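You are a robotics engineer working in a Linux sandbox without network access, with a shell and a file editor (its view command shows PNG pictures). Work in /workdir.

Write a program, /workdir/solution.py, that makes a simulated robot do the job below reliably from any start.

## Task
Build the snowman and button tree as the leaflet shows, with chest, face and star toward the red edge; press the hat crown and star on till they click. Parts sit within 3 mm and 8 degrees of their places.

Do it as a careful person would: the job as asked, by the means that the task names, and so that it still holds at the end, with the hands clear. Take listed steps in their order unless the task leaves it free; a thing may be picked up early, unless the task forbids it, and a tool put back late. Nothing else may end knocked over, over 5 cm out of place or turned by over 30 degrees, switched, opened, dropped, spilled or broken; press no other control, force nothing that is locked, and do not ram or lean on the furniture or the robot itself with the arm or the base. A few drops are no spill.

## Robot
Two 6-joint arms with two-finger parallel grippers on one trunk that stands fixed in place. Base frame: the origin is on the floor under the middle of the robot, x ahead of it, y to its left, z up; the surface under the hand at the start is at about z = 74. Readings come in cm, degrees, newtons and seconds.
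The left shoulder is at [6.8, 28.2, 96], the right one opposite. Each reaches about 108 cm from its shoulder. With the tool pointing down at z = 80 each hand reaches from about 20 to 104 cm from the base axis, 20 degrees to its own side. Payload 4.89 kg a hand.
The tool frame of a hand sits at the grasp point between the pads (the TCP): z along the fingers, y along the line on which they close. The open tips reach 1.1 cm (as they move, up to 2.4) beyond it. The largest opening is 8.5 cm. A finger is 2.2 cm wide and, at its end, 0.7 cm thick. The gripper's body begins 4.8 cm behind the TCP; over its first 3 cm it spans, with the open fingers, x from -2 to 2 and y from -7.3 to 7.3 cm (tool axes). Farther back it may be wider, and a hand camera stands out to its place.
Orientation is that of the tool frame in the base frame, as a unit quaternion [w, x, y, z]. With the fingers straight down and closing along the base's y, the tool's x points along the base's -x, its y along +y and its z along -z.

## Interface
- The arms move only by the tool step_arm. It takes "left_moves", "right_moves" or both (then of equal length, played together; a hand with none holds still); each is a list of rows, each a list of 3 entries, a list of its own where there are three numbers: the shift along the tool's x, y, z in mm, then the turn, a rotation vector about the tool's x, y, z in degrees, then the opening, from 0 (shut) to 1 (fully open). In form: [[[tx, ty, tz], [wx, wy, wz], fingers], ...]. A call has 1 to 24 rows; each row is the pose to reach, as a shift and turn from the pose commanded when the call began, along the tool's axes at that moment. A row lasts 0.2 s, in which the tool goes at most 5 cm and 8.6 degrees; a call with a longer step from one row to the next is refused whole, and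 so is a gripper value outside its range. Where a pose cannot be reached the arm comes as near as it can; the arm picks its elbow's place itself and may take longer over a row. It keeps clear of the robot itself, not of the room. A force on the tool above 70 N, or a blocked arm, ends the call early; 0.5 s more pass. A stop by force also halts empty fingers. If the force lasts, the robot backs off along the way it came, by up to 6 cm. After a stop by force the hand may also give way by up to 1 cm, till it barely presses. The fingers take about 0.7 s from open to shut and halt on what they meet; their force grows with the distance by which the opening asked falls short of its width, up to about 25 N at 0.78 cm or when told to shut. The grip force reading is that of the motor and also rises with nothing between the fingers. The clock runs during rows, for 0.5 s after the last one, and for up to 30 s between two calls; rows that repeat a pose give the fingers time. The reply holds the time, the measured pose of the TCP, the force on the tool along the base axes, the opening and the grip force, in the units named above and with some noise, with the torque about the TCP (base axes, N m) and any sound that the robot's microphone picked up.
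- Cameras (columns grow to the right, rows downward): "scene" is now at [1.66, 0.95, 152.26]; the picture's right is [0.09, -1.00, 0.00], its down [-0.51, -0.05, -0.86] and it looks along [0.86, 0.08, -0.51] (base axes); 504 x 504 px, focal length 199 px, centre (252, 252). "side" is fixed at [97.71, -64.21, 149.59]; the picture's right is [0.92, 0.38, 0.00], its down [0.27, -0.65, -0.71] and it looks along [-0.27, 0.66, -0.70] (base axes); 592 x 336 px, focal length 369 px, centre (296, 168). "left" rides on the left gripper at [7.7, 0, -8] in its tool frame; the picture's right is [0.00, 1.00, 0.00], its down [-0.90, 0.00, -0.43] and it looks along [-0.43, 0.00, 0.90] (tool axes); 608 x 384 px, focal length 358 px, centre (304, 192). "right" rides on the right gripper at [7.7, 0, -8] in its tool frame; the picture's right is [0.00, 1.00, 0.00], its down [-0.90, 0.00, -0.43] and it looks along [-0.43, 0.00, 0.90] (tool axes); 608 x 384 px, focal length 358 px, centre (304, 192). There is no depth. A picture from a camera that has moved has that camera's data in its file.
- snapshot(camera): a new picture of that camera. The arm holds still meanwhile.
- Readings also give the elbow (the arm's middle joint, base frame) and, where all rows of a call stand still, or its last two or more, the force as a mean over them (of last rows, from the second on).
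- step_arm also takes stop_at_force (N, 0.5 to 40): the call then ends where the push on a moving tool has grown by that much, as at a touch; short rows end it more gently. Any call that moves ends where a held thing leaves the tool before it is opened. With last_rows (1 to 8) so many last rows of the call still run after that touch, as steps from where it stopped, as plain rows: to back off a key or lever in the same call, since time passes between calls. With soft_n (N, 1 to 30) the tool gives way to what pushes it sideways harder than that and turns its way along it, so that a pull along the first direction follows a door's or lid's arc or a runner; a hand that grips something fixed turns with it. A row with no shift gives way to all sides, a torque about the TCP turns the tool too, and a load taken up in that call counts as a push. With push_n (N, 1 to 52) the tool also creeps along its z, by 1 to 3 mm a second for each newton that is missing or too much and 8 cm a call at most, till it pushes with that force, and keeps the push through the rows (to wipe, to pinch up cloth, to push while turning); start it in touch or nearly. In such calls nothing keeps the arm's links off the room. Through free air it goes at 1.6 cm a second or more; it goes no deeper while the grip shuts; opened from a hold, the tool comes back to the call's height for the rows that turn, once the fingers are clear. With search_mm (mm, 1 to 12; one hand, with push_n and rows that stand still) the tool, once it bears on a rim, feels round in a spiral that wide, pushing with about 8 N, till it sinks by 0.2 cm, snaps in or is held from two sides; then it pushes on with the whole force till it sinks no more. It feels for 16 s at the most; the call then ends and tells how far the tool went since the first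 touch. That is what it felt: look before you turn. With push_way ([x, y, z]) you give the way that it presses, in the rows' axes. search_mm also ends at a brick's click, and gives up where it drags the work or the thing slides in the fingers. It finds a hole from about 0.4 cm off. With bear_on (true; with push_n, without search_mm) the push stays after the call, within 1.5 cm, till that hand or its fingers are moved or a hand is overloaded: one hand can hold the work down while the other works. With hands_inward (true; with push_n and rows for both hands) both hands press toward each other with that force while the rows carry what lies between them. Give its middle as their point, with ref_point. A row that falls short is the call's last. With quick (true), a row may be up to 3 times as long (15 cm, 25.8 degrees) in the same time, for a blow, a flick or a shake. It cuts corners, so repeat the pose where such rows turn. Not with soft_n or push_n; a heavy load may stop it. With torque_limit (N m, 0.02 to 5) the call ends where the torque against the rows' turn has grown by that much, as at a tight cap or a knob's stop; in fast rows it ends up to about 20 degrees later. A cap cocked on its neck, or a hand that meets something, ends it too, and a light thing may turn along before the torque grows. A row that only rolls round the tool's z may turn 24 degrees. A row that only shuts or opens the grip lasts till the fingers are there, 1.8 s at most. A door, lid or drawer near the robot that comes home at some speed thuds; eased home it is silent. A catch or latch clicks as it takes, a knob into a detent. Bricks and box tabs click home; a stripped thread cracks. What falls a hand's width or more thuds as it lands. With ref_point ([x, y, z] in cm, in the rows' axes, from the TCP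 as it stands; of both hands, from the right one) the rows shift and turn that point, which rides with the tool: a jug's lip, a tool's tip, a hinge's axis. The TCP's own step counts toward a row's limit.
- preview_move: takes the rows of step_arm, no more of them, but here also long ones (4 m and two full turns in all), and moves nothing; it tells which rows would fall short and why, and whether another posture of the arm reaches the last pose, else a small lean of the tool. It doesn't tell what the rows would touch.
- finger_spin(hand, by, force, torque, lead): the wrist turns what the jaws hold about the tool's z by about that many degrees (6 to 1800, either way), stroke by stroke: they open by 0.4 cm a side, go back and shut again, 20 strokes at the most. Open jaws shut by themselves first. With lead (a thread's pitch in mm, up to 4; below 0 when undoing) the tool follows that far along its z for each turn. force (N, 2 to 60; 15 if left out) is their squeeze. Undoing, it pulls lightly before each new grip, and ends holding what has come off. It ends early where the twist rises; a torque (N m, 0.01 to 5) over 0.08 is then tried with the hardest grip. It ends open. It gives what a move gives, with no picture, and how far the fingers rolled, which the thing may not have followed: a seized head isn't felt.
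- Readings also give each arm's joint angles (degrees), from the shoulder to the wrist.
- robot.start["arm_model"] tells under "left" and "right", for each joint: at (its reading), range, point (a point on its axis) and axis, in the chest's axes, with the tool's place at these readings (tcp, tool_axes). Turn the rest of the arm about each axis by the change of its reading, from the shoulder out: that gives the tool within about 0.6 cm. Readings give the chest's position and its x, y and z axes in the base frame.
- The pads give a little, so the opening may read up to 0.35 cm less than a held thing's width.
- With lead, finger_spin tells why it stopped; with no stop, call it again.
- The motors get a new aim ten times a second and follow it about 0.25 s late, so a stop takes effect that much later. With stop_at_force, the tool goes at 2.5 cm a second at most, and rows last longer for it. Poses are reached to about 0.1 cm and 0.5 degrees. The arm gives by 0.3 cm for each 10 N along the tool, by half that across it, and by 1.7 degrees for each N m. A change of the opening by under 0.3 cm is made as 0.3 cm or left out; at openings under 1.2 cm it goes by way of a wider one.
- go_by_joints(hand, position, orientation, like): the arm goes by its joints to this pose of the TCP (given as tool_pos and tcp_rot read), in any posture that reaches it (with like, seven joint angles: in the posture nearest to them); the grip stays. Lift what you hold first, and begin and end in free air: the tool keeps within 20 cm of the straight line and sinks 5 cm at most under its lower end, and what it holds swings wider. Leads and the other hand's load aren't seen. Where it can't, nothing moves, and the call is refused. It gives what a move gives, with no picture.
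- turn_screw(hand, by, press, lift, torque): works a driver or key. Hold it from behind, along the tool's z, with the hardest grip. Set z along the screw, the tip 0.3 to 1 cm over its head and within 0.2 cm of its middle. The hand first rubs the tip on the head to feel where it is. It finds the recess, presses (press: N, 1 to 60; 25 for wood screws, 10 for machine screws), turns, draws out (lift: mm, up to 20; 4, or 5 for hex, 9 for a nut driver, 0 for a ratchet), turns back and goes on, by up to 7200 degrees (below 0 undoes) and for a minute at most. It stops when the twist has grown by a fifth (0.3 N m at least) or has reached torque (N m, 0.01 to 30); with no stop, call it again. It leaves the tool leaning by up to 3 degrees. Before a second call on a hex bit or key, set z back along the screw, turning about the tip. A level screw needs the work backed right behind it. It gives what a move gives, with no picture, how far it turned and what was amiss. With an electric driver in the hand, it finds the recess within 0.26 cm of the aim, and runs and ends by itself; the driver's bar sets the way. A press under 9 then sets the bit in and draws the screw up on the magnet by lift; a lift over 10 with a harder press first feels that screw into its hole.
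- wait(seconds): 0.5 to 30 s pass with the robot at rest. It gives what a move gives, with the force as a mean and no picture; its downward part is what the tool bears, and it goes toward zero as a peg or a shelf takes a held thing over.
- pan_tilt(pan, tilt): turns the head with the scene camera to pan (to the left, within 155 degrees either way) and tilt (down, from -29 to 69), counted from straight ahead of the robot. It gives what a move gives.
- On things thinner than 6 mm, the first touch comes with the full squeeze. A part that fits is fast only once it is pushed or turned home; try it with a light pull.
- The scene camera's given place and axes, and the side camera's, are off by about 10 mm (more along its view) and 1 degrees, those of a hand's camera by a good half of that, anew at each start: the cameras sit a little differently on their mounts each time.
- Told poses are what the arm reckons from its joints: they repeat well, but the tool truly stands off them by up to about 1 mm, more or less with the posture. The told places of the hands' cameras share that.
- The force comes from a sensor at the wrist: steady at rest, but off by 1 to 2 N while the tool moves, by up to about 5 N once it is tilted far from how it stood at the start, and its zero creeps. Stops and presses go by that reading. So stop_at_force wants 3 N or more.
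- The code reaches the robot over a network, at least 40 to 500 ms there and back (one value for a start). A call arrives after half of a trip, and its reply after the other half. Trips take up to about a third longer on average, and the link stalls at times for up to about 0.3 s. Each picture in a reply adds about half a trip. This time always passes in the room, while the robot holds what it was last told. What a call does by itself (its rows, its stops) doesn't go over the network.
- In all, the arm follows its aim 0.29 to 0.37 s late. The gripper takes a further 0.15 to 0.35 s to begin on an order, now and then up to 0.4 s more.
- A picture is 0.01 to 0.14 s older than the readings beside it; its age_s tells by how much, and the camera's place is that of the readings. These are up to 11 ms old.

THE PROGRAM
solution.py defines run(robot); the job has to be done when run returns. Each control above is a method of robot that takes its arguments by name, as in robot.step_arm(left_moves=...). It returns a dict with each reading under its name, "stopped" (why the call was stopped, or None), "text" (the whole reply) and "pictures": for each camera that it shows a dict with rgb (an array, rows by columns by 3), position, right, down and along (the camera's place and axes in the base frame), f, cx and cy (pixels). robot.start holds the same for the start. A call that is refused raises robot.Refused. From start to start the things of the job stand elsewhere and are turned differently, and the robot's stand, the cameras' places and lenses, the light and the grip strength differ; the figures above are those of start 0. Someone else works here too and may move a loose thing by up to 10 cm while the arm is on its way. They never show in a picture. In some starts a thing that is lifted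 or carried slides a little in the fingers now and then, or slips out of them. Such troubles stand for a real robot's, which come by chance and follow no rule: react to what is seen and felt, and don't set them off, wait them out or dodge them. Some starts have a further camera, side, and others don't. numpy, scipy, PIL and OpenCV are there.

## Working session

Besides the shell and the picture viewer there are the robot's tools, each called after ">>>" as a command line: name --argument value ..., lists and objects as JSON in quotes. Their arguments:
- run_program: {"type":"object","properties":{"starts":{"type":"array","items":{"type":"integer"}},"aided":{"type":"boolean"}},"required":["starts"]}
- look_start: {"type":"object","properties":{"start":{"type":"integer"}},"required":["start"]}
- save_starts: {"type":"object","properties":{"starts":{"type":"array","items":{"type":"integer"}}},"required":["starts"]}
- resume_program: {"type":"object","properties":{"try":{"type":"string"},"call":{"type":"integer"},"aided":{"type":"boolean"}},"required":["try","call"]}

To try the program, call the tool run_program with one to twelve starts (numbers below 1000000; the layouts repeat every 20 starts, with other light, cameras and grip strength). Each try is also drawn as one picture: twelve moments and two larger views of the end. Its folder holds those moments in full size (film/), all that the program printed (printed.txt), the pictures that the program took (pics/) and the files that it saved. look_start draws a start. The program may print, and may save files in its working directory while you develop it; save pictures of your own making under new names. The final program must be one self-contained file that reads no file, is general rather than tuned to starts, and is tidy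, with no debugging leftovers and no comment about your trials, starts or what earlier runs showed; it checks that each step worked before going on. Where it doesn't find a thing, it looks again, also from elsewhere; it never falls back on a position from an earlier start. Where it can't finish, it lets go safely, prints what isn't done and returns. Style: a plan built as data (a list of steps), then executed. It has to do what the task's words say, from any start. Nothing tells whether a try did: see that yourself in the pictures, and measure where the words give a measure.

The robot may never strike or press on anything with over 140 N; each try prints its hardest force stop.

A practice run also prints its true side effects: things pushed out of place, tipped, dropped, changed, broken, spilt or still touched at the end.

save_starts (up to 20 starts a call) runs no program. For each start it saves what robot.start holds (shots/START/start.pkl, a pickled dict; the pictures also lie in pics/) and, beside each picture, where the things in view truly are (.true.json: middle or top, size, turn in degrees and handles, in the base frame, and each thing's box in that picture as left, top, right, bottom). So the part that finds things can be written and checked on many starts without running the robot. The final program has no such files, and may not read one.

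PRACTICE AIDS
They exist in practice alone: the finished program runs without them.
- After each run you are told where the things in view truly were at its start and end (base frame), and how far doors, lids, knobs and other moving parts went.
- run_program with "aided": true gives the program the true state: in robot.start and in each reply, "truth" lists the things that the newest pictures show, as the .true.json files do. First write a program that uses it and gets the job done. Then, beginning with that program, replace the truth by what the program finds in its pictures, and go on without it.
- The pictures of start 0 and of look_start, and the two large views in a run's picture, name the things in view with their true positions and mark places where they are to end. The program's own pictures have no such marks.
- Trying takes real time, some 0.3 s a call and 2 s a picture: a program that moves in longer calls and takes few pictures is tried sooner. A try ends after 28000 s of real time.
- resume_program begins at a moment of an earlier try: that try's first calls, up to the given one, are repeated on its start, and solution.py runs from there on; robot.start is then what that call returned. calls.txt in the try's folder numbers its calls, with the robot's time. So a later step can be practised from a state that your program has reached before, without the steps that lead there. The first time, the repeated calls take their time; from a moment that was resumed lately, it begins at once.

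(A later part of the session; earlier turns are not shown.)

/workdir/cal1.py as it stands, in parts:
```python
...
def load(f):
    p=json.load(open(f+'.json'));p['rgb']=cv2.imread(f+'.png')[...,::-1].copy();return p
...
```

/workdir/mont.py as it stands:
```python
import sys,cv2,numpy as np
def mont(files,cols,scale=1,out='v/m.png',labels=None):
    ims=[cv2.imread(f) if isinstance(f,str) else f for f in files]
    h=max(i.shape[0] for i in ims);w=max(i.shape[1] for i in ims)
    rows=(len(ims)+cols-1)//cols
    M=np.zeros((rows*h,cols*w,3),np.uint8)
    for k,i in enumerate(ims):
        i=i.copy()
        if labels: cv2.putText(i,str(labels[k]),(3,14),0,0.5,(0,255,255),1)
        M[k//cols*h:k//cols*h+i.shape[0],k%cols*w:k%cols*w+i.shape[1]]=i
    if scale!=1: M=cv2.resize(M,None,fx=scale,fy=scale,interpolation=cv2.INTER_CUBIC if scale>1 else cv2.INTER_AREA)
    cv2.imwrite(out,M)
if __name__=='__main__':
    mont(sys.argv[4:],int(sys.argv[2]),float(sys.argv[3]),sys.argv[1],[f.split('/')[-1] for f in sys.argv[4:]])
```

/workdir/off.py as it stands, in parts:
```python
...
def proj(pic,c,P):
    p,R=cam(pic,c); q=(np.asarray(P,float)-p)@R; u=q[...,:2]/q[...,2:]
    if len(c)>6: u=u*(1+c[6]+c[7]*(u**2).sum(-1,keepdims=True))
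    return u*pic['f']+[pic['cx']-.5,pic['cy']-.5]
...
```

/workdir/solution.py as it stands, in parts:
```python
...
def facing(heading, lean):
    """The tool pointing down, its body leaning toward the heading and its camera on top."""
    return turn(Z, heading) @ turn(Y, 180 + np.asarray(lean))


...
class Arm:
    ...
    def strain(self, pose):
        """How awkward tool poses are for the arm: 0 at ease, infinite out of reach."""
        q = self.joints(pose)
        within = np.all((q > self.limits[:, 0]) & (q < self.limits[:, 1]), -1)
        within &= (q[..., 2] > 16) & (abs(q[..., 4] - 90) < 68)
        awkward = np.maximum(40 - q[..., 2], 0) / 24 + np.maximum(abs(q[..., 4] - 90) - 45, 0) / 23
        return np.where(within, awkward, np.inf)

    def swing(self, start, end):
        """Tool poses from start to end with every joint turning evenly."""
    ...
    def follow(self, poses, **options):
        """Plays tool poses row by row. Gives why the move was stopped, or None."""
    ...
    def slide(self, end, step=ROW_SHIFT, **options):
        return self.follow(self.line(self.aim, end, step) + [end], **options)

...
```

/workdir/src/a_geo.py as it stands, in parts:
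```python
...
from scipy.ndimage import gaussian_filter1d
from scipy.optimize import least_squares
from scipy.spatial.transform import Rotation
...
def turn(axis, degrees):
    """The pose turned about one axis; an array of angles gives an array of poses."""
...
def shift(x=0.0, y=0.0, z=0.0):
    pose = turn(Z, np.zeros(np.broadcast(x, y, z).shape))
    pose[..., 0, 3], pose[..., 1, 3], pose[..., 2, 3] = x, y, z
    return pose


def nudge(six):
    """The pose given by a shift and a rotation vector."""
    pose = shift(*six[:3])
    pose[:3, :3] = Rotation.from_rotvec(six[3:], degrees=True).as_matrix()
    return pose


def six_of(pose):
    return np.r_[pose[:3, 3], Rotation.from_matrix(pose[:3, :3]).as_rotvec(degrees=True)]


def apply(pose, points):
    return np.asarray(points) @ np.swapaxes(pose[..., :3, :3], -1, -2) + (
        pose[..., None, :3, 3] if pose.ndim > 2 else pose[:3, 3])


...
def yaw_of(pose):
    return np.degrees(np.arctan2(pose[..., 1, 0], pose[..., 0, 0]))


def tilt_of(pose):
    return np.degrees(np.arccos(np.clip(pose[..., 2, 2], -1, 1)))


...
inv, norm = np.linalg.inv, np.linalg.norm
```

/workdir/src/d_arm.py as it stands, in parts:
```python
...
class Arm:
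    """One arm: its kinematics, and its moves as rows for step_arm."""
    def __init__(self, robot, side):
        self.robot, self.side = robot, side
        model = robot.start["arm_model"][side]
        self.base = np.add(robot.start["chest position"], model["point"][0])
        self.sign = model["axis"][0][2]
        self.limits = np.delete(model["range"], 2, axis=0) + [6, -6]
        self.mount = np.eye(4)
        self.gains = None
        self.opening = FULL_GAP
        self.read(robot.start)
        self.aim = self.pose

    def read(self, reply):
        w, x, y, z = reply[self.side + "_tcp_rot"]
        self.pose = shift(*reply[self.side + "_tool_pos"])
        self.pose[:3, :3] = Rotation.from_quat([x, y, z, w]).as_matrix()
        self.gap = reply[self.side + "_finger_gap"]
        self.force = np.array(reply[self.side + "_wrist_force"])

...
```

```bash
cd /workdir/src && sed -i 's/^from scipy.optimize import least_squares$/from scipy.spatial import ConvexHull/' a_geo.py && cat > b_things.py <<'E'

# ---------------------------------------------------------------- the things of the job

Piece = namedtuple("Piece", "colour points faces")


def solid(colour, points):
    hull = ConvexHull(points)
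    return Piece(colour, hull.points[hull.vertices], np.unique(hull.equations.round(4), axis=0))


def mark(colour, points):
    """A flat patch of colour on a solid."""
    return Piece(colour, np.array(points, float), None)


def box(xs, ys, zs):
    return np.array(list(product(xs, ys, zs)), float)


def lathe(profile, count=32):
    """A round body about z from its (radius, height) profile."""
    angles = np.arange(count) * 2 * np.pi / count
    return np.array([(r * np.cos(a), r * np.sin(a), z) for r, z in profile for a in angles])


def disc(width, height, bevel=0.08):
    r = width / 2
    return lathe([(r - bevel, 0), (r, bevel), (r, height - bevel), (r - bevel, height)])


def ball(width, height):
    return lathe([(np.sqrt(width ** 2 / 4 - z ** 2), z + height / 2) for z in np.linspace(-height / 2, height / 2, 11)])


def stick(start, end, start_radius, end_radius):
    along = np.subtract(end, start)
    pose = shift(*start)
    pose[:3, :3] = Rotation.align_vectors([along], [[0, 0, 1]])[0].as_matrix()
    return apply(pose, lathe([(start_radius, 0), (end_radius, norm(along))], 10))


BOARD_TOP = 2.0
Post = namedtuple("Post", "x y top radius")
POSTS = {"long rod": Post(-5.6, 1.2, 17.2, 0.4), "short rod": Post(5.6, 1.2, 14.4, 0.4),
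         "square peg": Post(0.0, -2.8, 3.3, 0.45)}


def rod(post):
    return solid("wood", lathe([(0.4, BOARD_TOP), (0.4, post.top - 0.2), (0.25, post.top)], 16) + [post.x, post.y, 0])


BOARD = [solid("white", box((-10, 10), (-5.5, 5.5), (0, BOARD_TOP))),
         mark("red", box((-9.8, 9.8), (-5.3, -4.7), [BOARD_TOP + 0.02])),
         rod(POSTS["long rod"]), rod(POSTS["short rod"])]


def finger_reach(gap):
    """How far the finger tips reach beyond the tool's origin at this opening."""
    return 2.4 - 5.715 * (1 - np.sqrt(1 - (gap / 11.43 - 0.109) ** 2))


def finger_blocks(gap):
    """Convex blocks round both fingers, in the tool frame."""
    tip, inner = finger_reach(gap), gap / 2
    pad = np.r_[box((-1.1, 1.1), (inner, inner + 0.75), [tip]),
                box((-1.1, 1.1), (inner, inner + 1.45), (tip - 0.6, tip - 3.75))]
    link = np.r_[box((-1.4, 1.4), (inner + 0.5, inner + 1.9), [tip - 3.2]),
                 box((-1.9, 1.9), (inner + 0.5, inner + 3.2), [tip - 4.6]),
                 box((-1.9, 1.9), (0.6, max(inner + 3.2, 6.0)), [-7.5])]
    return [block * [1, side, 1] for block in (pad, link) for side in (1, -1)]
E
cat > c_vision.py <<'E'

# ---------------------------------------------------------------- vision

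# Shades of each colour as log(R/G), log(B/G) and log(brightness), the table top being 0, 0, 0.
PALETTE = {
    "grey": [(0, 0, 0.05), (0, 0, -0.2), (0, 0, -0.45)],
    "white": [(0.045, -0.03, 0.45), (0.045, -0.03, 0.25), (0.05, -0.04, 0.05)],
    "dark": [(0.03, 0.01, -0.75), (0.03, 0.01, -1.1), (0, 0, -1.6)],
    "blue": [(-0.2, 0.2, -0.05), (-0.23, 0.22, -0.4), (-0.3, 0.25, -0.85)],
    "tan": [(0.13, -0.2, 0.35), (0.14, -0.22, 0.05), (0.17, -0.28, -0.35)],
    "wood": [(0.22, -0.36, 0.05), (0.27, -0.42, -0.35)],
    "brown": [(0.3, -0.22, -0.55), (0.38, -0.3, -0.95), (0.3, -0.25, -1.4)],
    "red": [(1.15, -0.08, -0.5), (0.8, -0.08, -0.35), (1.0, -0.1, -1.0)],
    "pink": [(0.55, 0.15, -0.05), (0.65, 0.17, -0.55), (0.35, 0.1, 0.15)],
    "green": [(-0.75, -0.48, -0.5), (-0.7, -0.45, -1.0), (-0.4, -0.3, -0.2)],
    "teal": [(-0.85, -0.12, -0.15), (-0.85, -0.14, -0.7), (-0.4, -0.08, 0.15)],
    "purple": [(0.3, 0.55, -0.65), (0.3, 0.5, -1.1)],
    "yellow": [(0.28, -1.1, -0.1), (0.33, -1.15, -0.55), (0.22, -0.75, 0.1)],
    "orange": [(0.8, -0.8, -0.3), (0.8, -0.7, -0.75)],
}
SHADE_LOW, SHADE_STEP, SHADE_COUNT = np.array([-1.3, -1.7, -2.4]), np.array([0.025, 0.025, 0.08]), (120, 104, 44)
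CAMERA = shift(7.7, 0, -8) @ turn(Y, -25.56) @ turn(Z, 90)


def likeness_tables():
    """For every shade, how likely it is to be each colour of the palette."""
    shades = (np.indices(SHADE_COUNT).reshape(3, -1).T + 0.5) * SHADE_STEP + SHADE_LOW
    nearness = {}
    for colour, samples in PALETTE.items():
        spreads = [[0.05 + 0.13 * np.hypot(r, b)] * 2 + [0.22] for r, b, _ in samples]
        squares = [(((shades - sample) / spread) ** 2).sum(1) for sample, spread in zip(samples, spreads)]
        nearness[colour] = (1 + np.min(squares, 0) / 6) ** -4
    total = sum(nearness.values())
    return {colour: (value / total).astype(np.float32) for colour, value in nearness.items()}


LIKENESS = likeness_tables()


def table_colour(rgb):
    """The prevailing grey of a picture of the table."""
    pixels = rgb[:250:4, ::4].reshape(-1, 3) + 1.0
    chroma, middle = np.log(pixels[:, ::2] / pixels[:, 1:2]), np.zeros(2)
    for spread in (0.3, 0.15, 0.08, 0.05):
        grey = np.argsort(abs(chroma - middle).max(1))[:max((abs(chroma - middle).max(1) < spread).sum(), 50)]
        middle = np.median(chroma[grey], 0)
    return np.median(pixels[grey], 0)


def fill(image, pixels, value):
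    corners = cv2.convexHull(np.clip(pixels * 8, -1e5, 1e5).round().astype(np.int32))
    cv2.fillConvexPoly(image, corners, value, shift=3)


class View:
    """A picture from a hand camera, with the means to project into it."""

    def __init__(self, picture, arm):
        self.arm, self.gap = arm, arm.gap
        self.told = shift(*picture["position"])
        self.told[:3, :3] = Rotation.from_matrix(np.c_[picture["right"], picture["down"], picture["along"]]).as_matrix()
        self.tool = self.told @ inv(CAMERA)
        self.focal, self.middle = picture["f"], np.array([picture["cx"], picture["cy"]]) - 0.5
        if arm.gains is None:
            arm.gains = table_colour(picture["rgb"])
        self.rgb = cv2.GaussianBlur((picture["rgb"] / arm.gains).astype(np.float32), (0, 0), 0.6)
        level = self.rgb + 0.08
        shade = np.log(np.dstack([level[..., ::2] / level[..., 1:2], level.mean(2)]))
        cells = np.moveaxis((shade - SHADE_LOW) / SHADE_STEP, 2, 0).astype(int)
        self.shade = np.ravel_multi_index(cells, SHADE_COUNT, mode="clip").astype(np.int32)
        self.uncover()

    @property
    def pose(self):
        return self.told @ self.arm.mount

    def uncover(self):
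        """Marks the pixels that the fingers leave free."""
        covered = np.zeros(self.shade.shape, np.uint8)
        for block in finger_blocks(self.gap):
            fill(covered, self.project(apply(self.tool, block)), 1)
        self.free = cv2.dilate(covered, np.ones((9, 9), np.uint8)) == 0

    def project(self, points):
        local = apply(inv(self.pose), points)
        return self.focal * local[..., :2] / np.maximum(local[..., 2:], 0.5) + self.middle

    def on_level(self, pixel, height):
        """The point at this height that a pixel shows."""
        ray = self.pose[:3, :3] @ np.r_[(pixel - self.middle) / self.focal, 1]
        return self.pose[:3, 3] + ray * (height - self.pose[2, 3]) / min(ray[2], -1e-3)

    def scale_at(self, point):
        """Pixels to a centimetre."""
        return self.focal / max(apply(inv(self.pose), point)[2], 5.0)

    def likeness(self, colour):
        return LIKENESS[colour][self.shade]

    def shows(self, pixels, margin=4):
        column, row = np.round(pixels).astype(int).T
        height, width = self.free.shape
        inside = (column >= margin) & (column < width - margin) & (row >= margin) & (row < height - margin)
        return inside & self.free[np.clip(row, 0, height - 1), np.clip(column, 0, width - 1)]


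def pierces(eye, points, piece, beyond):
    """Whether the rays from the eye meet a solid piece before the points, or also beyond them."""
    start = piece.faces[:, :3] @ eye + piece.faces[:, 3] - (0.04 if beyond else 0)
    slope = (points - eye) @ piece.faces[:, :3].T
    crossing = -start / np.where(abs(slope) < 1e-9, 1e-9, slope)
    enter = np.where(slope < 0, crossing, -np.inf).max(1)
    leave = np.where(slope >= 0, crossing, np.inf).min(1)
    return enter < np.minimum(leave, np.inf if beyond else 1)


def outline(view, shape, pose):
    """For each piece: its colour, points of its visible outline and their normals in the picture."""
    eye = apply(inv(pose), view.pose[:3, 3])
    for piece in shape:
        if piece.colour is None:
            continue
        pixels = view.project(apply(pose, piece.points))
        ring = cv2.convexHull(pixels.astype(np.float32), returnPoints=False)[:, 0]
        ring = np.r_[ring, ring[0]]
        sides = np.diff(pixels[ring], axis=0)
        lengths = norm(sides, axis=1) + 1e-9
        gone = np.r_[0, np.cumsum(lengths)]
        count = int(np.clip(gone[-1] / 3, 8, 120))
        marks = (np.arange(count) + 0.5) / count * gone[-1]
        side = np.searchsorted(gone, marks) - 1
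        part = ((marks - gone[side]) / lengths[side])[:, None]
        points = piece.points[ring[side]] * (1 - part) + piece.points[ring[side + 1]] * part
        seen = view.shows(view.project(apply(pose, points)))
        for other in shape:
            if other is not piece and other.faces is not None:
                seen &= ~pierces(eye, points, other, beyond=other.colour == piece.colour)
        if seen.any():
            yield piece.colour, points[seen], (sides[side, ::-1] * [1, -1] / lengths[side, None])[seen]


def find_edges(view, colour, pixels, normals, reach):
    """How far along each normal the colour ends, and how surely."""
    steps = np.arange(-reach - 4, reach + 4.1, 0.5)
    probes = (pixels[:, None] + normals[:, None] * steps[:, None]).astype(np.float32)
    rgb, like = (cv2.remap(image, probes, None, cv2.INTER_LINEAR, borderMode=cv2.BORDER_REPLICATE)
                 for image in (view.rgb, view.likeness(colour)))
    slope = norm(gaussian_filter1d(rgb, 1.4, axis=1, order=1), axis=2)
    like = gaussian_filter1d(like, 1.4, axis=1)
    inside, outside = np.roll(like, 4, 1), np.roll(like, -4, 1)
    sure = slope / (slope + 0.015) * (0.15 + 0.85 * np.sqrt(inside)) * (1 - 0.6 * outside)
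    peak = (slope >= np.roll(slope, 1, 1)) & (slope >= np.roll(slope, -1, 1)) & (abs(steps) <= reach)
    best = np.argmax(peak * sure * np.exp(-(steps / reach) ** 2 / 2), 1)
    row = np.arange(len(pixels))
    before, at, after = slope[row, best - 1], slope[row, best], slope[row, np.minimum(best + 1, len(steps) - 1)]
    between = np.clip((before - after) / (2 * (before - 2 * at + after) - 1e-9), -1, 1)
    return steps[best] + between / 2, (peak * sure)[row, best]


Fit = namedtuple("Fit", "pose support points")


def fit(views, shape, pose, play, frame=None, reaches=(6, 4, 3, 2), mount_play=None):
    """Moves a shape until its outline lies on the edges in the views.

    play is how far it may shift and turn along the axes of frame (by default level, at the shape's
    origin). With mount_play, the mount of the views' camera is fitted too. The support is the
    share of the outline that lies on an edge of the right colour.
    """
    frame = shift(*pose[:3, 3]) if frame is None else frame
    carried, arm = inv(frame) @ pose, views[0].arm
    spread = np.r_[play, mount_play or [0] * 6]
    state = np.r_[np.zeros(6), six_of(arm.mount) if mount_play else np.zeros(6)]
    for reach in reaches:
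        moved = frame @ nudge(state[:6])
        rows, offsets, weights = [np.zeros((0, 12))], [[]], [[]]
        for view in views:
            for colour, points, normals in outline(view, shape, moved @ carried):
                local = apply(carried, points)
                to_camera = inv(view.pose) @ moved
                seen = apply(to_camera, local)
                offset, sure = find_edges(view, colour, view.project(apply(moved, local)), normals, reach)
                pull = view.focal / seen[:, 2:] * np.c_[normals, -(normals * seen[:, :2]).sum(1) / seen[:, 2]]
                push = pull @ to_camera[:3, :3]
                rows.append(np.c_[push, np.radians(np.cross(local, push)), -pull, -np.radians(np.cross(seen, pull))])
                offsets.append(offset)
                weights.append(sure)
        rows, offsets, weights = np.concatenate(rows) * spread, np.concatenate(offsets), np.concatenate(weights)
        change = np.zeros(12)
        for softness in (1, 0.6, 0.4, 0.3, 0.25):
            trust = weights / (1 + ((offsets - rows @ change) / (softness * reach)) ** 2) ** 2
            change = np.linalg.solve(rows.T * trust @ rows + np.eye(12),
                                     rows.T * trust @ offsets - state / np.maximum(spread, 1e-9))
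        state += change * spread
        if mount_play:
            arm.mount = nudge(state[6:])
    on_edge = np.minimum(weights / 0.4, 1) * (abs(offsets - rows @ change) < 1.3)
    return Fit(frame @ nudge(state[:6]) @ carried, on_edge.sum() / max(len(on_edge), 1), len(on_edge))


def match(view, shape, poses, radius, free):
    """Slides the picture of a shape in each pose over the view: the best score and its pose."""
    centre = np.vstack([piece.points for piece in shape]).mean(0)
    anchor = apply(poses[0], centre)
    size = np.ptp(shape[0].points, axis=0).max() * view.scale_at(anchor)
    zoom = min(1.0, 60 / size)
    reach = int(radius * view.scale_at(anchor) * zoom) + 1
    colours = sorted({piece.colour for piece in shape} - {None})
    maps = [cv2.resize((view.likeness(colour) - 0.5) * free, None, fx=zoom, fy=zoom, interpolation=cv2.INTER_AREA)
            for colour in colours]
    best = (-np.inf, poses[0])
    for pose in poses:
        placed = [(piece.colour, apply(pose, piece.points)) for piece in shape if piece.colour]
        placed.sort(key=lambda item: -norm(item[1].mean(0) - view.pose[:3, 3]) if item[1] is not placed[0][1] else -np.inf)
        pixels = [(view.project(points) + 0.5) * zoom - 0.5 for _, points in placed]
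        corner = np.floor(np.vstack(pixels).min(0)) - 4
        width, height = np.minimum(np.vstack(pixels).max(0) - corner + 5, 400).astype(int)
        labels = np.zeros((height, width), np.uint8)
        for (colour, _), points in zip(placed, pixels):
            fill(labels, points - corner, colours.index(colour) + 1)
        window = np.array([[1, 0, reach - corner[0]], [0, 1, reach - corner[1]]])
        scores = 0
        for label, evidence in enumerate(maps, 1):
            inside = (labels == label).astype(np.float32)
            ring = cv2.dilate(inside, np.ones((7, 7), np.uint8)) - inside
            kernel = inside / max(inside.sum(), 1) - ring / max(ring.sum(), 1)
            patch = cv2.warpAffine(evidence, window, (width + 2 * reach, height + 2 * reach))
            scores = scores + cv2.matchTemplate(patch, kernel, cv2.TM_CCORR) / len(maps)
        _, score, _, spot = cv2.minMaxLoc(scores)
        if score > best[0]:
            anchor = apply(pose, centre)
            found = view.on_level(view.project(anchor) + (np.array(spot) - reach) / zoom, anchor[2])
            best = (score, shift(*(found - anchor)) @ pose)
    return best


def blobs(view, colour, radius, free, height, count):
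    """The points at this height where the strongest patches of a colour lie."""
    spread = radius * view.scale_at(view.on_level(view.middle, height)) * 0.7
    zoom = min(1.0, 3 / spread)
    like = cv2.resize(view.likeness(colour) * free, None, fx=zoom, fy=zoom, interpolation=cv2.INTER_AREA)
    contrast = cv2.GaussianBlur(like, (0, 0), spread * zoom) - 0.8 * cv2.GaussianBlur(like, (0, 0), 2 * spread * zoom)
    rows, columns = np.nonzero((contrast == cv2.dilate(contrast, np.ones((7, 7), np.uint8))) & (contrast > 0.08))
    order = np.argsort(-contrast[rows, columns])[:count]
    return [view.on_level((np.array([columns[k], rows[k]]) + 0.5) / zoom - 0.5, height) for k in order]
E
python - <<'E'
s=open('c_vision.py').read()
s=s.replace("""        placed.sort(key=lambda item: -norm(item[1].mean(0) - view.pose[:3, 3]) if item[1] is not placed[0][1] else -np.inf)
""","")
open('c_vision.py','w').write(s)
E
cd .. && cat > dev.py <<'E'
import glob,pickle,time,sys
exec(''.join(open(f).read() for f in sorted(glob.glob('/workdir/src/*.py'))))
from mont import mont
np.set_printoptions(precision=2,suppress=True,linewidth=170)
class FR: pass
fr=FR();fr.start=pickle.load(open('/workdir/shots/0/start.pkl','rb'))
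def draw(view,items,crop=None,s=1,mask=True):
    im=np.clip(view.rgb[...,::-1]*125,0,255).astype(np.uint8)
    if mask: im[(cv2.morphologyEx(view.free.astype(np.uint8),cv2.MORPH_GRADIENT,np.ones((2,2),np.uint8))>0)]=(255,0,255)
    x,y,w,h=crop or (0,0,608,384)
    im=cv2.warpAffine(im,np.array([[s,0,-x*s+(s-1)/2],[0,s,-y*s+(s-1)/2]],float),(int(w*s),int(h*s)),flags=cv2.INTER_CUBIC)
    for shape,pose in items:
        for c,p,n in outline(view,shape,pose):
            for u in view.project(apply(pose,p)):
                cv2.circle(im,(int(((u[0]-x+.5)*s-.5)*8),int(((u[1]-y+.5)*s-.5)*8)),6,(0,255,255),-1,cv2.LINE_AA,3)
    return im
def around(view,p,cm,px=300):
    u=view.project(np.array(p,float));r=int(cm*view.scale_at(p));return dict(crop=(int(u[0])-r,int(u[1])-r,2*r,2*r),s=px/2/r)
E
cat > t_cal.py <<'E'
from dev import *
for f in sorted(glob.glob('runs/007*/log2.pkl')):
    L,T=pickle.load(open(f,'rb'));b=T['snow board'];B=shift(*b['centre'][:2],74)@turn(Z,b['yaw'])
    for side in('right','left'):
        t0=time.time();a=Arm(fr,side);V=[View(p,a) for t,s,p in L if s==side]
        c=[]
        for v in V[:3]:
            for p in blobs(v,'white',6,v.free,76,3):
                c.append(match(v,BOARD[:2],[shift(*p[:2],74)@turn(Z,y) for y in range(0,360,5)],7,v.free)+(v,))
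        c.sort(key=lambda x:-x[0]);sc,P,v=c[0];t1=time.time()
        e=six_of(inv(B)@P)
        F=fit([v],BOARD[:2],P,[3,3,1.5,0,0,10],reaches=(10,6,4,3))
        P=F.pose.copy();P[2,3]=74
        for k in range(2):
            F=fit(V,BOARD,P,[2,2,.3,0,0,5],reaches=(16,12,8,6,4,3,2) if k==0 else (3,2,2),mount_play=[.7,.7,1.2,.7,.7,.7]);P=F.pose
            for v in V: v.uncover()
        print(f[14:17],side[0],len(V),np.round([x[0] for x in c[:4]],2),e[[0,1,5]],six_of(inv(B)@P)[[0,1,2,5]],six_of(a.mount),round(F.support,2),round(t1-t0,1),round(time.time()-t1,1))
        if f[14:17]=='104' and side=='right': mont([draw(v,[(BOARD,P)]) for v in V[2:]],2,1,'v/a.png')
E
python t_cal.py
```

```text
101 r 6 [0.4  0.36 0.15 0.15] [-0.52  0.25 -1.  ] [-0.01  0.    0.02  0.14] [-0.15  0.19 -1.89 -0.1  -0.08  0.42] 0.95 1.4 0.8
101 l 6 [0.41 0.32 0.21 0.19] [-0.49  0.61 -1.  ] [-0.12 -0.08  0.03  0.1 ] [-0.69 -0.04 -0.76  0.39 -0.16  0.53] 0.93 2.1 0.8
102 r 6 [0.42 0.38 0.15 0.14] [-0.54  0.52 -3.  ] [ 0.06 -0.04 -0.03  0.04] [-0.23 -0.14  0.73  0.33  0.68 -0.69] 0.93 1.7 0.5
102 l 5 [0.36 0.29 0.16 0.16] [0.65 0.32 2.  ] [ 0.12  0.04 -0.06  0.18] [ 0.35 -0.02  0.75  0.02  0.62  0.25] 0.92 1.5 0.4
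103 r 5 [0.18 0.16 0.13 0.13] [ -22.14   62.94 -138.  ] [ -23.65   63.59   -0.13 -129.46] [-0.01  0.02 -0.97  0.02 -0.2  -0.03] 0.35 1.2 0.2
103 l 5 [0.34 0.31 0.15 0.14] [-0.86  0.42  2.  ] [-0.14  0.08  0.02 -0.08] [ 0.05 -0.45 -1.   -0.1   0.39  0.08] 0.92 1.3 0.4
104 r 6 [0.38 0.28 0.2  0.14] [ 0.34  1.15 -1.  ] [ 0.1  -0.04  0.01  0.55] [ 1.1  -0.18  0.42  0.02  0.17 -0.25] 0.92 1.3 0.4
104 l 6 [0.38 0.3  0.16 0.16] [ 1.36  0.56 -1.  ] [ 0.19 -0.05 -0.05  0.44] [ 0.3   0.64 -0.22 -0.3   0.72  0.12] 0.92 1.2 0.6
105 r 6 [0.39 0.27 0.19 0.15] [ 0.08 -0.24  1.  ] [-0.02  0.   -0.02  0.17] [-0.2   0.46 -0.3   0.23 -0.02  0.08] 0.92 2.0 0.7
105 l 6 [0.4  0.24 0.18 0.17] [ 0.65 -0.04  1.  ] [-0.01 -0.03 -0.02  0.24] [ 0.25 -0.4  -0.83 -0.03  0.56 -0.14] 0.91 2.0 0.8
106 r 6 [0.42 0.28 0.26 0.16] [-0.14  0.3   2.  ] [ 0.09 -0.06 -0.11 -0.02] [ 0.22 -0.1  -0.33 -0.6  -0.21  0.05] 0.91 2.0 0.7
106 l 6 [0.38 0.26 0.22 0.15] [0.45 1.06 2.  ] [ 0.03  0.01 -0.09  0.02] [-0.6   0.8  -0.91  0.01  0.03 -0.09] 0.91 2.0 0.5
107 r 6 [0.4  0.31 0.31 0.17] [-0.4 -0.1  1. ] [ 0.    0.08 -0.03  0.01] [ 0.1   0.18  0.61  0.2  -0.45 -0.06] 0.93 1.3 0.5
107 l 6 [0.44 0.42 0.17 0.17] [0.38 0.58 1.  ] [-0.05  0.04  0.02  0.1 ] [ 0.18 -0.24 -1.44  0.4  -0.1   0.33] 0.94 2.0 0.7
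```

View /workdir/v/a.png

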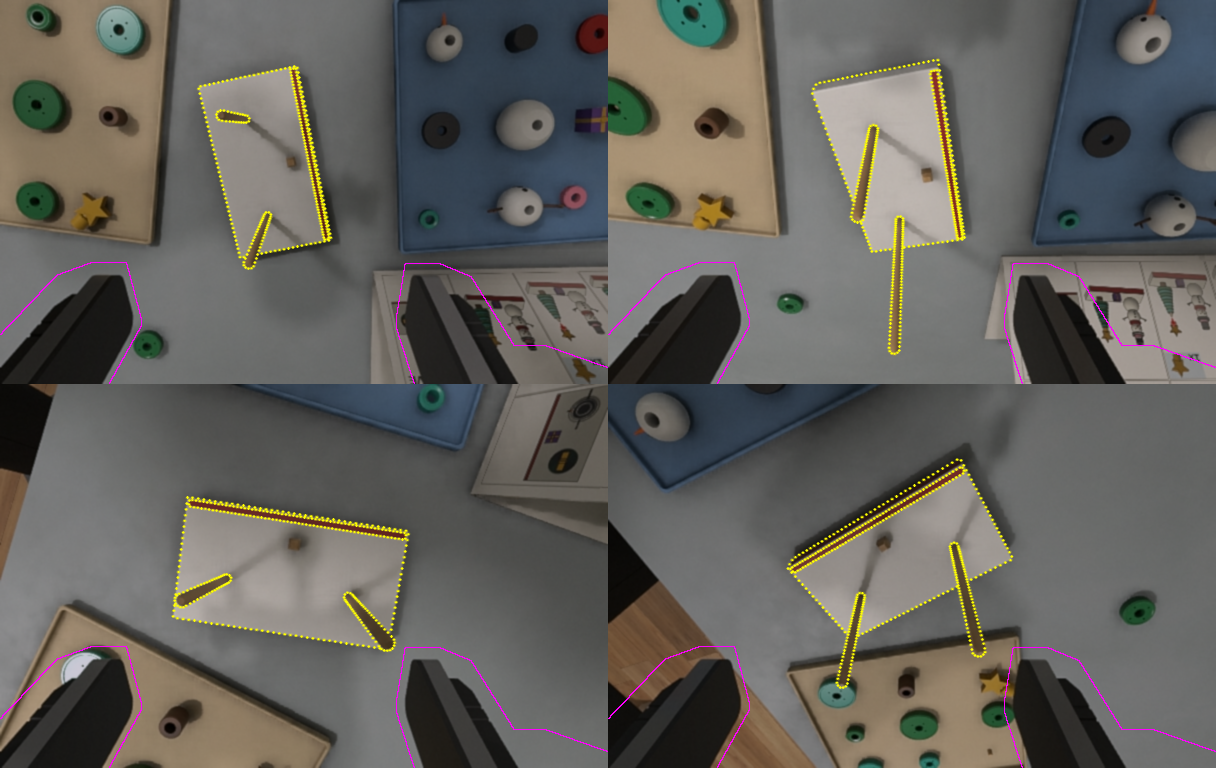

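```bash
cd /workdir && cat > ex.py <<'E'
import pickle
def run(robot):
    A={s:Arm(robot,s) for s in('left','right')}
    T={t['name']:t for t in robot.start['truth']};log=[]
    def go(a,P):
        if not np.isfinite(a.strain(P)): print('skip');return False
        r=a.follow(a.swing(a.aim,P)+[P])
        if r: print(r)
        return True
    def S(a,tag):
        r=robot.snapshot(camera=a.side);log.append((tag,a.side,r['pictures'][a.side]));return View(r['pictures'][a.side],a)
    def eye(c,psi,th):
        P=facing(psi,th);P[:3,3]=np.array(c)-(P@CAMERA)[:3,3];return P
    def look(t,d,psi,th):
        return eye(np.array(t)-d*(facing(psi,th)@CAMERA)[:3,2],psi,th)
    def up(a,z):
        P=a.aim.copy();P[2,3]=z;a.slide(P)
    park=lambda a:shift(32,-32*a.sign,108)@facing(0,0)
    for a in A.values(): up(a,110)
    go(A['left'],park(A['left']))
    b=np.array(T['snow board']['centre']);b[2]=79
    for a in (A['right'],A['left']):
        s=-a.sign;V=[]
        for c,th in (((50,27*s,117),20),((60,25*s,115),0)):
            if go(a,eye(c,0,th)): V.append(S(a,'survey'))
        for psi,th,d in ((0,-12,34),(s*70,20,30),(s*110,-5,34),(s*150,35,29)):
            if go(a,look(b,d,psi,th)): S(a,'board')
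        up(a,104)
        if s<0: G={'star':blobs(V[1],'yellow',1.8,V[1].free,75,1)[0]}
        else:
            sb=np.array(T['large snowball']['centre']);hd=np.array(T['hat brim']['centre']);sc=np.array(T['scarf ring']['centre'])
            G={'gift':2*sb-hd,'chest':T['snowman chest']['centre'],'head':T['snowman head']['centre'],'crown':sc-(sb-hd)}
        for n,p in G.items():
            go(a,look([p[0],p[1],75.5],36,s*130,15))
            for psi,th in ((s*130,25),(s*130,-8),(s*50,-8),(-s*40,-8),(-s*110,-8),(-s*110,25)):
                if go(a,look([p[0],p[1],75.5],21,psi,th)): S(a,n)
            up(a,104)
        go(a,park(a))
    pickle.dump((log,T),open('log2.pkl','wb'))
E
cat src/*.py ex.py > solution.py
```

```text
(no output)
```

>>> run_program --starts '[12]' --aided true

```text
start 12: the program ran to its end; ended at 163 s after 100 calls; force stops 0; side effects: none; picture: runs/008_start12/film.png
truly, at the start (base frame, cm): snow board middle [56.4, -2.2, 82.6], turned 5.0 degrees; large snowball middle [53.7, 24.7, 76.7], turned -93.0 degrees; snowman chest middle [62.9, 24.3, 76.3], turned -93.0 degrees; scarf ring middle [44.9, 33.6, 75.0], turned -93.0 degrees; snowman head middle [43.5, 16.6, 76.0], turned -93.0 degrees; hat brim middle [53.4, 16.2, 74.9], turned -93.0 degrees; hat band middle [63.3, 32.8, 74.9], turned -93.0 degrees; tree trunk middle [53.8, -19.9, 75.6], turned -99.0 degrees; widest green tree button middle [52.5, -28.3, 75.0], turned -99.0 degrees; widest teal tree button middle [44.7, -18.5, 75.0], turned -99.0 degrees; large green tree button middle [73.4, -14.6, 74.5], turned -135.0 degrees; large teal tree button middle [42.0, -35.3, 75.0], turned -99.0 degrees; medium green tree button middle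 [72.9, -24.6, 74.5], turned -171.0 degrees; medium teal tree button middle [51.1, -36.7, 75.0], turned -99.0 degrees; small green tree button middle [43.4, -26.9, 75.0], turned -99.0 degrees; small teal tree button middle [64.9, 12.6, 75.0], turned -120.0 degrees
truly, at the end (base frame, cm): snow board middle [56.4, -2.2, 82.6], turned 5.0 degrees; large snowball middle [53.7, 24.7, 76.7], turned -93.0 degrees; snowman chest middle [62.9, 24.3, 76.3], turned -93.0 degrees; scarf ring middle [44.9, 33.6, 75.0], turned -93.0 degrees; snowman head middle [43.5, 16.6, 76.0], turned -93.0 degrees; hat brim middle [53.4, 16.2, 74.9], turned -93.0 degrees; hat band middle [63.3, 32.8, 74.9], turned -93.0 degrees; tree trunk middle [53.8, -19.9, 75.6], turned -99.0 degrees; widest green tree button middle [52.5, -28.3, 75.0], turned -99.0 degrees; widest teal tree button middle [44.7, -18.5, 75.0], turned -99.0 degrees; large green tree button middle [73.4, -14.6, 74.5], turned -135.0 degrees; large teal tree button middle [42.0, -35.3, 75.0], turned -99.0 degrees; medium green tree button middle [72.9, -24.6, 74.5], turned -171.0 degrees; medium teal tree button middle [51.1, -36.7, 75.0], turned -99.0 degrees; small green tree button middle [43.4, -26.9, 75.0], turned -99.0 degrees; small teal tree button middle [64.9, 12.6, 75.0], turned -120.0 degrees
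skip
skip
```

```bash
cd /workdir && python - <<'E'
s=open('src/b_things.py').read()
s=s.replace('''BOARD = [solid("white", box((-10, 10), (-5.5, 5.5), (0, BOARD_TOP))),
''','''BOARD = [mark("white", box((-10, 10), (-5.5, 5.5), [BOARD_TOP + 0.01])),
''').replace('''         rod(POSTS["long rod"]), rod(POSTS["short rod"])]''','''         rod(POSTS["long rod"]), rod(POSTS["short rod"]), solid(None, box((-10, 10), (-5.5, 5.5), (0, BOARD_TOP)))]''')
open('src/b_things.py','w').write(s)
E
cat >> dev.py <<'E'
def calibrated(f):
    L,T=pickle.load(open(f,'rb'));b=T['snow board'];B=shift(*b['centre'][:2],74)@turn(Z,b['yaw']);out=[]
    for side in('right','left'):
        a=Arm(fr,side);V=[(t,View(p,a)) for t,s,p in L if s==side];P=B
        for k in range(2):
            F=fit([v for t,v in V if t in('survey','board')],BOARD,P,[2,2,.3,0,0,5],reaches=(16,12,8,6,4,3,2) if k==0 else (3,2,2),mount_play=[.7,.7,1.2,.7,.7,.7]);P=F.pose
        for t,v in V: v.uncover()
        print(side,six_of(inv(B)@P)[[0,1,2,5]],six_of(a.mount),round(F.support,2));out+=V
    return out,T
E
cat > t2.py <<'E'
from dev import *
V,T=calibrated('runs/008_start12/log2.pkl')
sb=np.array(T['large snowball']['centre']);hd=np.array(T['hat brim']['centre']);sc=np.array(T['scarf ring']['centre'])
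G={'star':[83.2,-34,75],'gift':2*sb-hd,'chest':T['snowman chest']['centre'],'head':T['snowman head']['centre'],'crown':sc-(sb-hd)}
Z_=[]
for n,p in G.items():
    vs=[v for t,v in V if t==n];p=[p[0],p[1],75.7]
    Z_+=[draw(v,[],**around(v,p,4.6 if n=='chest' else 3.4,250)) for v in vs]+[np.zeros((9,9,3),np.uint8)]*(6-len(vs))
mont(Z_,6,1,'v/a.png')
E
python t2.py
```

```text
right [-0.05  0.04 -0.09  0.2 ] [-0.06  0.41  0.3   0.28  0.29 -0.14] 0.98
left [0.   0.11 0.02 0.16] [-0.03 -0.38  0.   -0.37 -0.2  -0.21] 0.99
```

View /workdir/v/a.png

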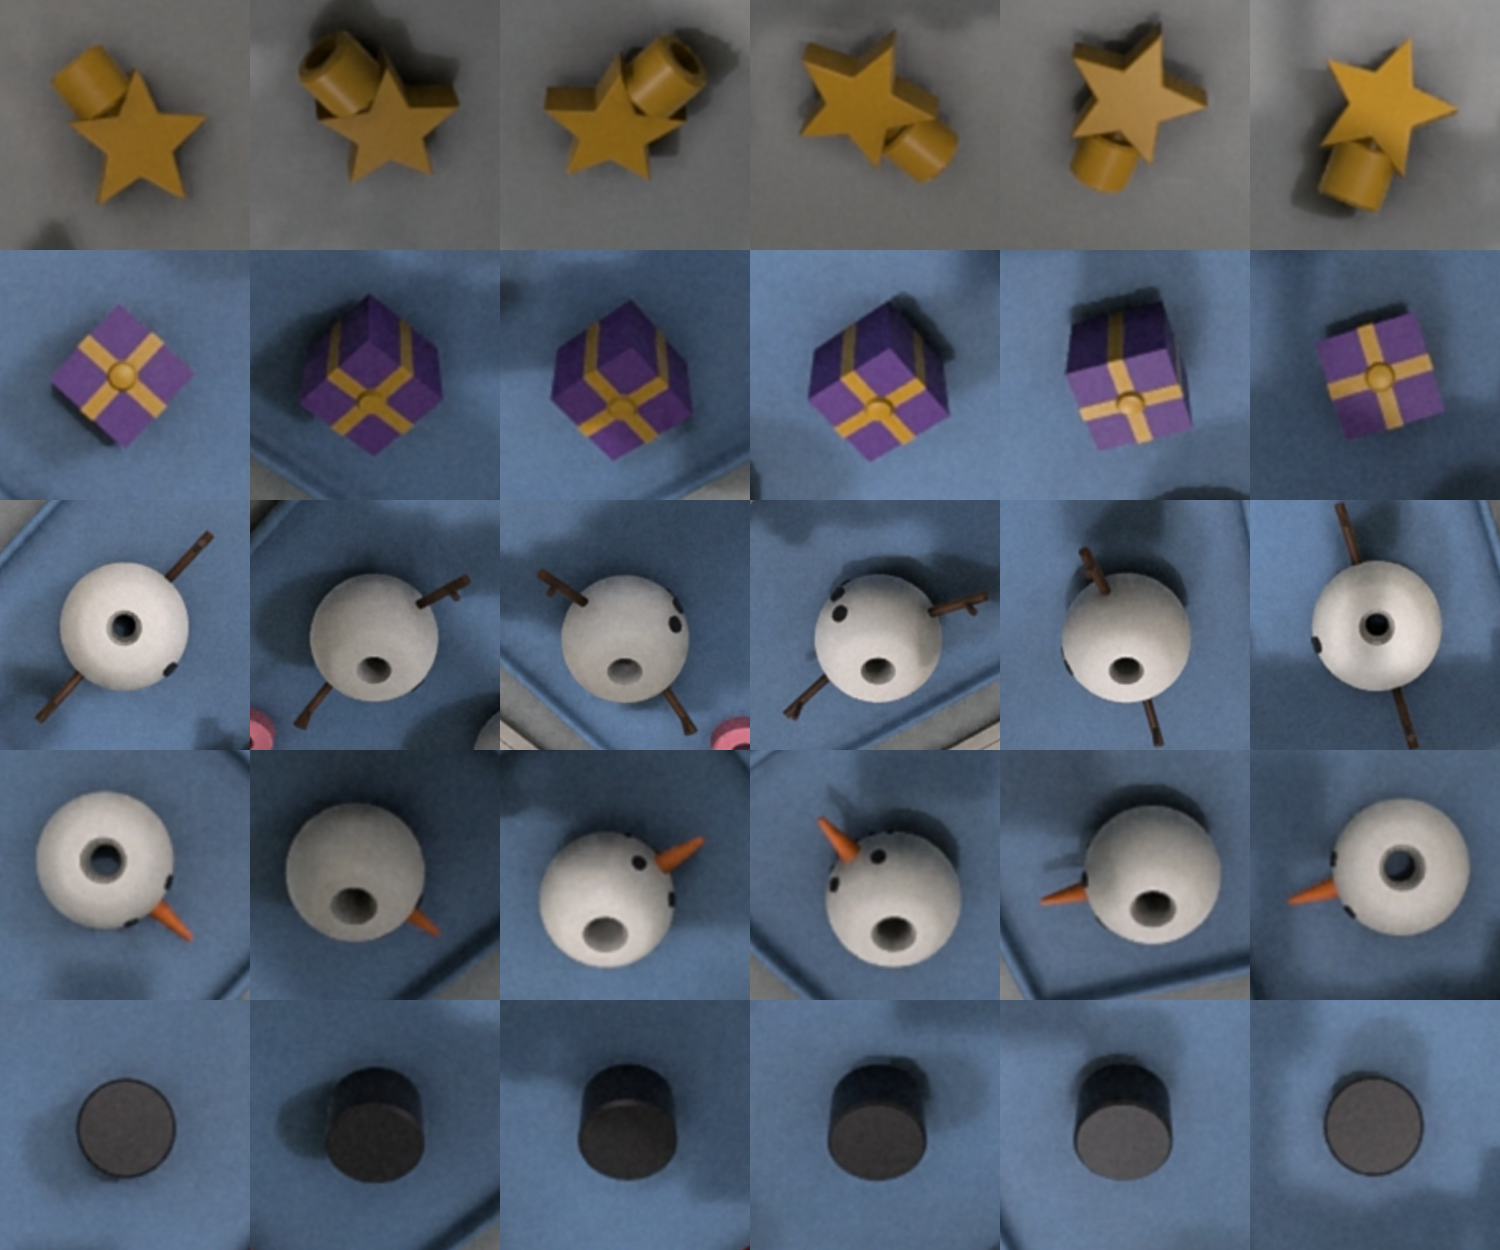

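```bash
cd /workdir && cat > t3.py <<'E'
from dev import *
from scipy.optimize import least_squares
V,T=calibrated('runs/008_start12/log2.pkl')
sb=np.array(T['large snowball']['centre']);hd=np.array(T['hat brim']['centre']);sc=np.array(T['scarf ring']['centre'])
def star(R,r,t,zc,d,h):
    S=[]
    for k in range(5):
        pts=[(0,0)]+[(q*np.sin(np.radians(72*k+a)),q*np.cos(np.radians(72*k+a))) for q,a in((r,-36),(R,0),(r,36))]
        S.append(solid('yellow',[(x,y,zc+z) for x,z in pts for y in(-t/2,t/2)]))
    return S+[solid('yellow',disc(d,h))]
def chest(d,h,z0,x1,z1,r,zb):
    yb=-np.sqrt(d*d/4-(zb-h/2)**2)
    return [solid('white',ball(d,h))]+[solid('brown',stick((s*2,0,z0),(s*x1,0,z1),r,r)) for s in(1,-1)]+[solid('dark',lathe([(.12,-.2),(.22,0),(.12,.2)],8)+[0,yb+.05,zb])]
def head(d,h,z0,y1,z1,r0): return [solid('white',ball(d,h)),solid('orange',stick((0,-1.6,z0),(0,-y1,z1),r0,.06))]
def gift(w,h,rb): return [solid('purple',box((-w/2,w/2),(-w/2,w/2),(0,h))),mark('yellow',box((-rb,rb),(-w/2,w/2),[h+.02])),mark('yellow',box((-w/2,w/2),(-rb,rb),[h+.02]))]
def crown(d,h): return [solid('dark',disc(d,h))]
J={'star':(star,[2.2,1,1.2,3,2,1.9],[83.2,-34,75.],turn(X,97)@shift(0,0,-2.6)),
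 'gift':(gift,[2.6,2.3,.25],[*(2*sb-hd)[:2],74.5],np.eye(4)),
 'chest':(chest,[4.5,3.7,2.3,4.3,3,.17,2.9],[*T['snowman chest']['centre'][:2],74.5],np.eye(4)),
 'head':(head,[3.6,3,1.5,3.1,1.5,.33],[*T['snowman head']['centre'][:2],74.5],np.eye(4)),
 'crown':(crown,[2.6,2],[*(sc-sb+hd)[:2],74.5],np.eye(4))}
Z_=[]
for n,(mk,p,c,rest) in J.items():
    vs=[v for t,v in V if t==n];p=np.array(p,float)
    s,P=match(vs[0],mk(*p),[shift(*c)@turn(Z,y)@rest for y in range(0,360,10)],2,vs[0].free)
    P=fit(vs,mk(*p),P,[1,1,.3]+([10,10,10] if n=='star' else [0,0,10])).pose
    free=[0,1,2,3,4,5] if n=='star' else [0,1,2,5]
    for it in range(4):
        S=mk(*p);obs=[]
        for v in vs:
            for k,pc in enumerate(S):
                SS=[q if q is pc else q._replace(colour=None if q.colour!=pc.colour else q.colour) for q in S]
                for (col,pts,nr) in outline(v,SS,P):
                    u=v.project(apply(P,pts));hull=cv2.convexHull(v.project(apply(P,pc.points)).astype(np.float32))
                    if max(abs(cv2.pointPolygonTest(hull,tuple(map(float,x)),True)) for x in u)>.3: continue
                    o,w=find_edges(v,col,u,nr,(5,4,3,2)[it]);obs.append((v,k,(u+nr*o[:,None])[w>.2]))
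        def res(x):
            S=mk(*x[:len(p)]);d=np.zeros(6);d[free]=x[len(p):];Q=P@nudge(d);r=[]
            for v,k,U in obs:
                hull=cv2.convexHull(v.project(apply(Q,S[k].points)).astype(np.float32))
                r+=[cv2.pointPolygonTest(hull,tuple(map(float,u)),True) for u in U]
            return np.r_[r,(x[:len(p)]-p)*.5,x[len(p):]*.05]
        def jac(x):
            r0=res(x);return np.array([(res(x+.01*e)-r0)/.01 for e in np.eye(len(x))]).T
        o=least_squares(res,np.r_[p,np.zeros(len(free))],jac,loss='cauchy',f_scale=.5,max_nfev=8)
        d=np.zeros(6);d[free]=o.x[len(p):];P=P@nudge(d);p=o.x[:len(p)]
    print(n,round(s,2),p,P[:3,3],round(yaw_of(P),1),round(tilt_of(P),1),np.median(abs(o.fun)).round(2))
    if n=='star': print(P,[apply(P,q.points)[:,2].min().round(2) for q in mk(*p)])
    for col in {q.colour for q in mk(*p)}:
        F=[]
        for v in vs:
            m=np.zeros((384,608),np.uint8)
            for q in mk(*p):
                if q.colour==col: fill(m,v.project(apply(P,q.points)),1)
                elif col in('white','purple'): fill(m,v.project(apply(P,q.points)),0)
            l=v.rgb[cv2.erode(m,np.ones((3,3),np.uint8))>0]+.08;F.append(np.log(np.c_[l[:,::2]/l[:,1:2],l.mean(1)]))
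        print('   ',col,*np.percentile(np.vstack(F),[10,50,90],axis=0).T)
    Z_+=[draw(v,[(mk(*p),P)],**around(v,apply(P,[0,0,2]),4.6 if n=='chest' else 3.4,300)) for v in vs[1:5]]
mont(Z_,4,1,'v/a.png')
E
python t3.py
```

```text
right [-0.05  0.04 -0.09  0.2 ] [-0.06  0.41  0.3   0.28  0.29 -0.14] 0.98
left [0.   0.11 0.02 0.16] [-0.03 -0.38  0.   -0.37 -0.2  -0.21] 0.99
star 0.65 [2.06 0.94 1.11 2.86 1.78 1.89] [ 83.26 -31.68  74.95] -1.0 94.8 0.27
[[  1.     0.06  -0.02  83.26]
 [ -0.02  -0.08  -1.   -31.68]
 [ -0.06   0.99  -0.08  74.95]
 [  0.     0.     0.     1.  ]] [np.float64(73.99), np.float64(73.99), np.float64(74.13), np.float64(74.16), np.float64(74.13), np.float64(73.92)]
    yellow [0.23 0.28 0.3 ] [-1.13 -0.9  -0.54] [-0.77 -0.27  0.02]
gift 0.55 [2.63 2.39 0.22] [54.14 33.22 74.57] -2.6 0.0 0.3
    purple [0.14 0.27 0.35] [0.35 0.54 0.64] [-0.95 -0.52 -0.1 ]
    yellow [0.22 0.26 0.29] [-0.98 -0.62 -0.34] [-0.29  0.07  0.24]
chest 0.34 [4.55 3.74 2.17 4.22 3.12 0.17 2.67] [62.96 24.34 74.53] -92.6 0.0 0.32
    brown [0.04 0.21 0.27] [-0.21 -0.12 -0.01] [-1.12 -0.82 -0.24]
    white [0.   0.03 0.04] [-0.05 -0.03  0.  ] [-0.19  0.29  0.55]
    dark [-0.1   0.    0.03] [-0.03  0.01  0.11] [-1.31 -0.93  0.35]
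head 0.42 [3.64 2.87 1.41 3.3  1.39 0.3 ] [44.22 16.65 74.6 ] -92.4 0.0 0.28
    orange [0.04 0.55 0.62] [-0.68 -0.45 -0.04] [-0.56 -0.21  0.07]
    white [-0.    0.03  0.04] [-0.05 -0.03 -0.  ] [-0.39  0.22  0.47]
crown 0.39 [2.62 1.95] [44.56 25.14 74.55] 73.4 0.0 0.27
    dark [-0.17  0.02  0.05] [-0.    0.03  0.18] [-1.44 -0.8  -0.33]
```

```bash
cd /workdir && cat > t4.py <<'E'
from off import *
Z=[]
for i,ty in((4,23.4),(17,30.6),(16,35.2)):
    s=pickle.load(open(f'shots/{i}/start.pkl','rb'));p=s['pictures']['scene'];im=cv2.resize(p['rgb'][...,::-1],None,fx=1,fy=1)
    im=np.clip(im*(130/np.median(im)),0,255).astype(np.uint8)
    for y,z,c in((ty+30,0,(0,255,255)),(ty+40,0,(0,0,255)),(ty+50,0,(255,0,0)),(ty+30,74,(0,255,0))):
        u=proj(p,np.zeros(6),[[x,y,z] for x in range(0,130,8)])
        for a in u: cv2.circle(im,tuple(a.round().astype(int).tolist()),1,c,-1)
    Z.append(im[100:450,:280])
mont(Z,3,1.7,'v/a.png')
E
python t4.py
```

```text
(no output)
```

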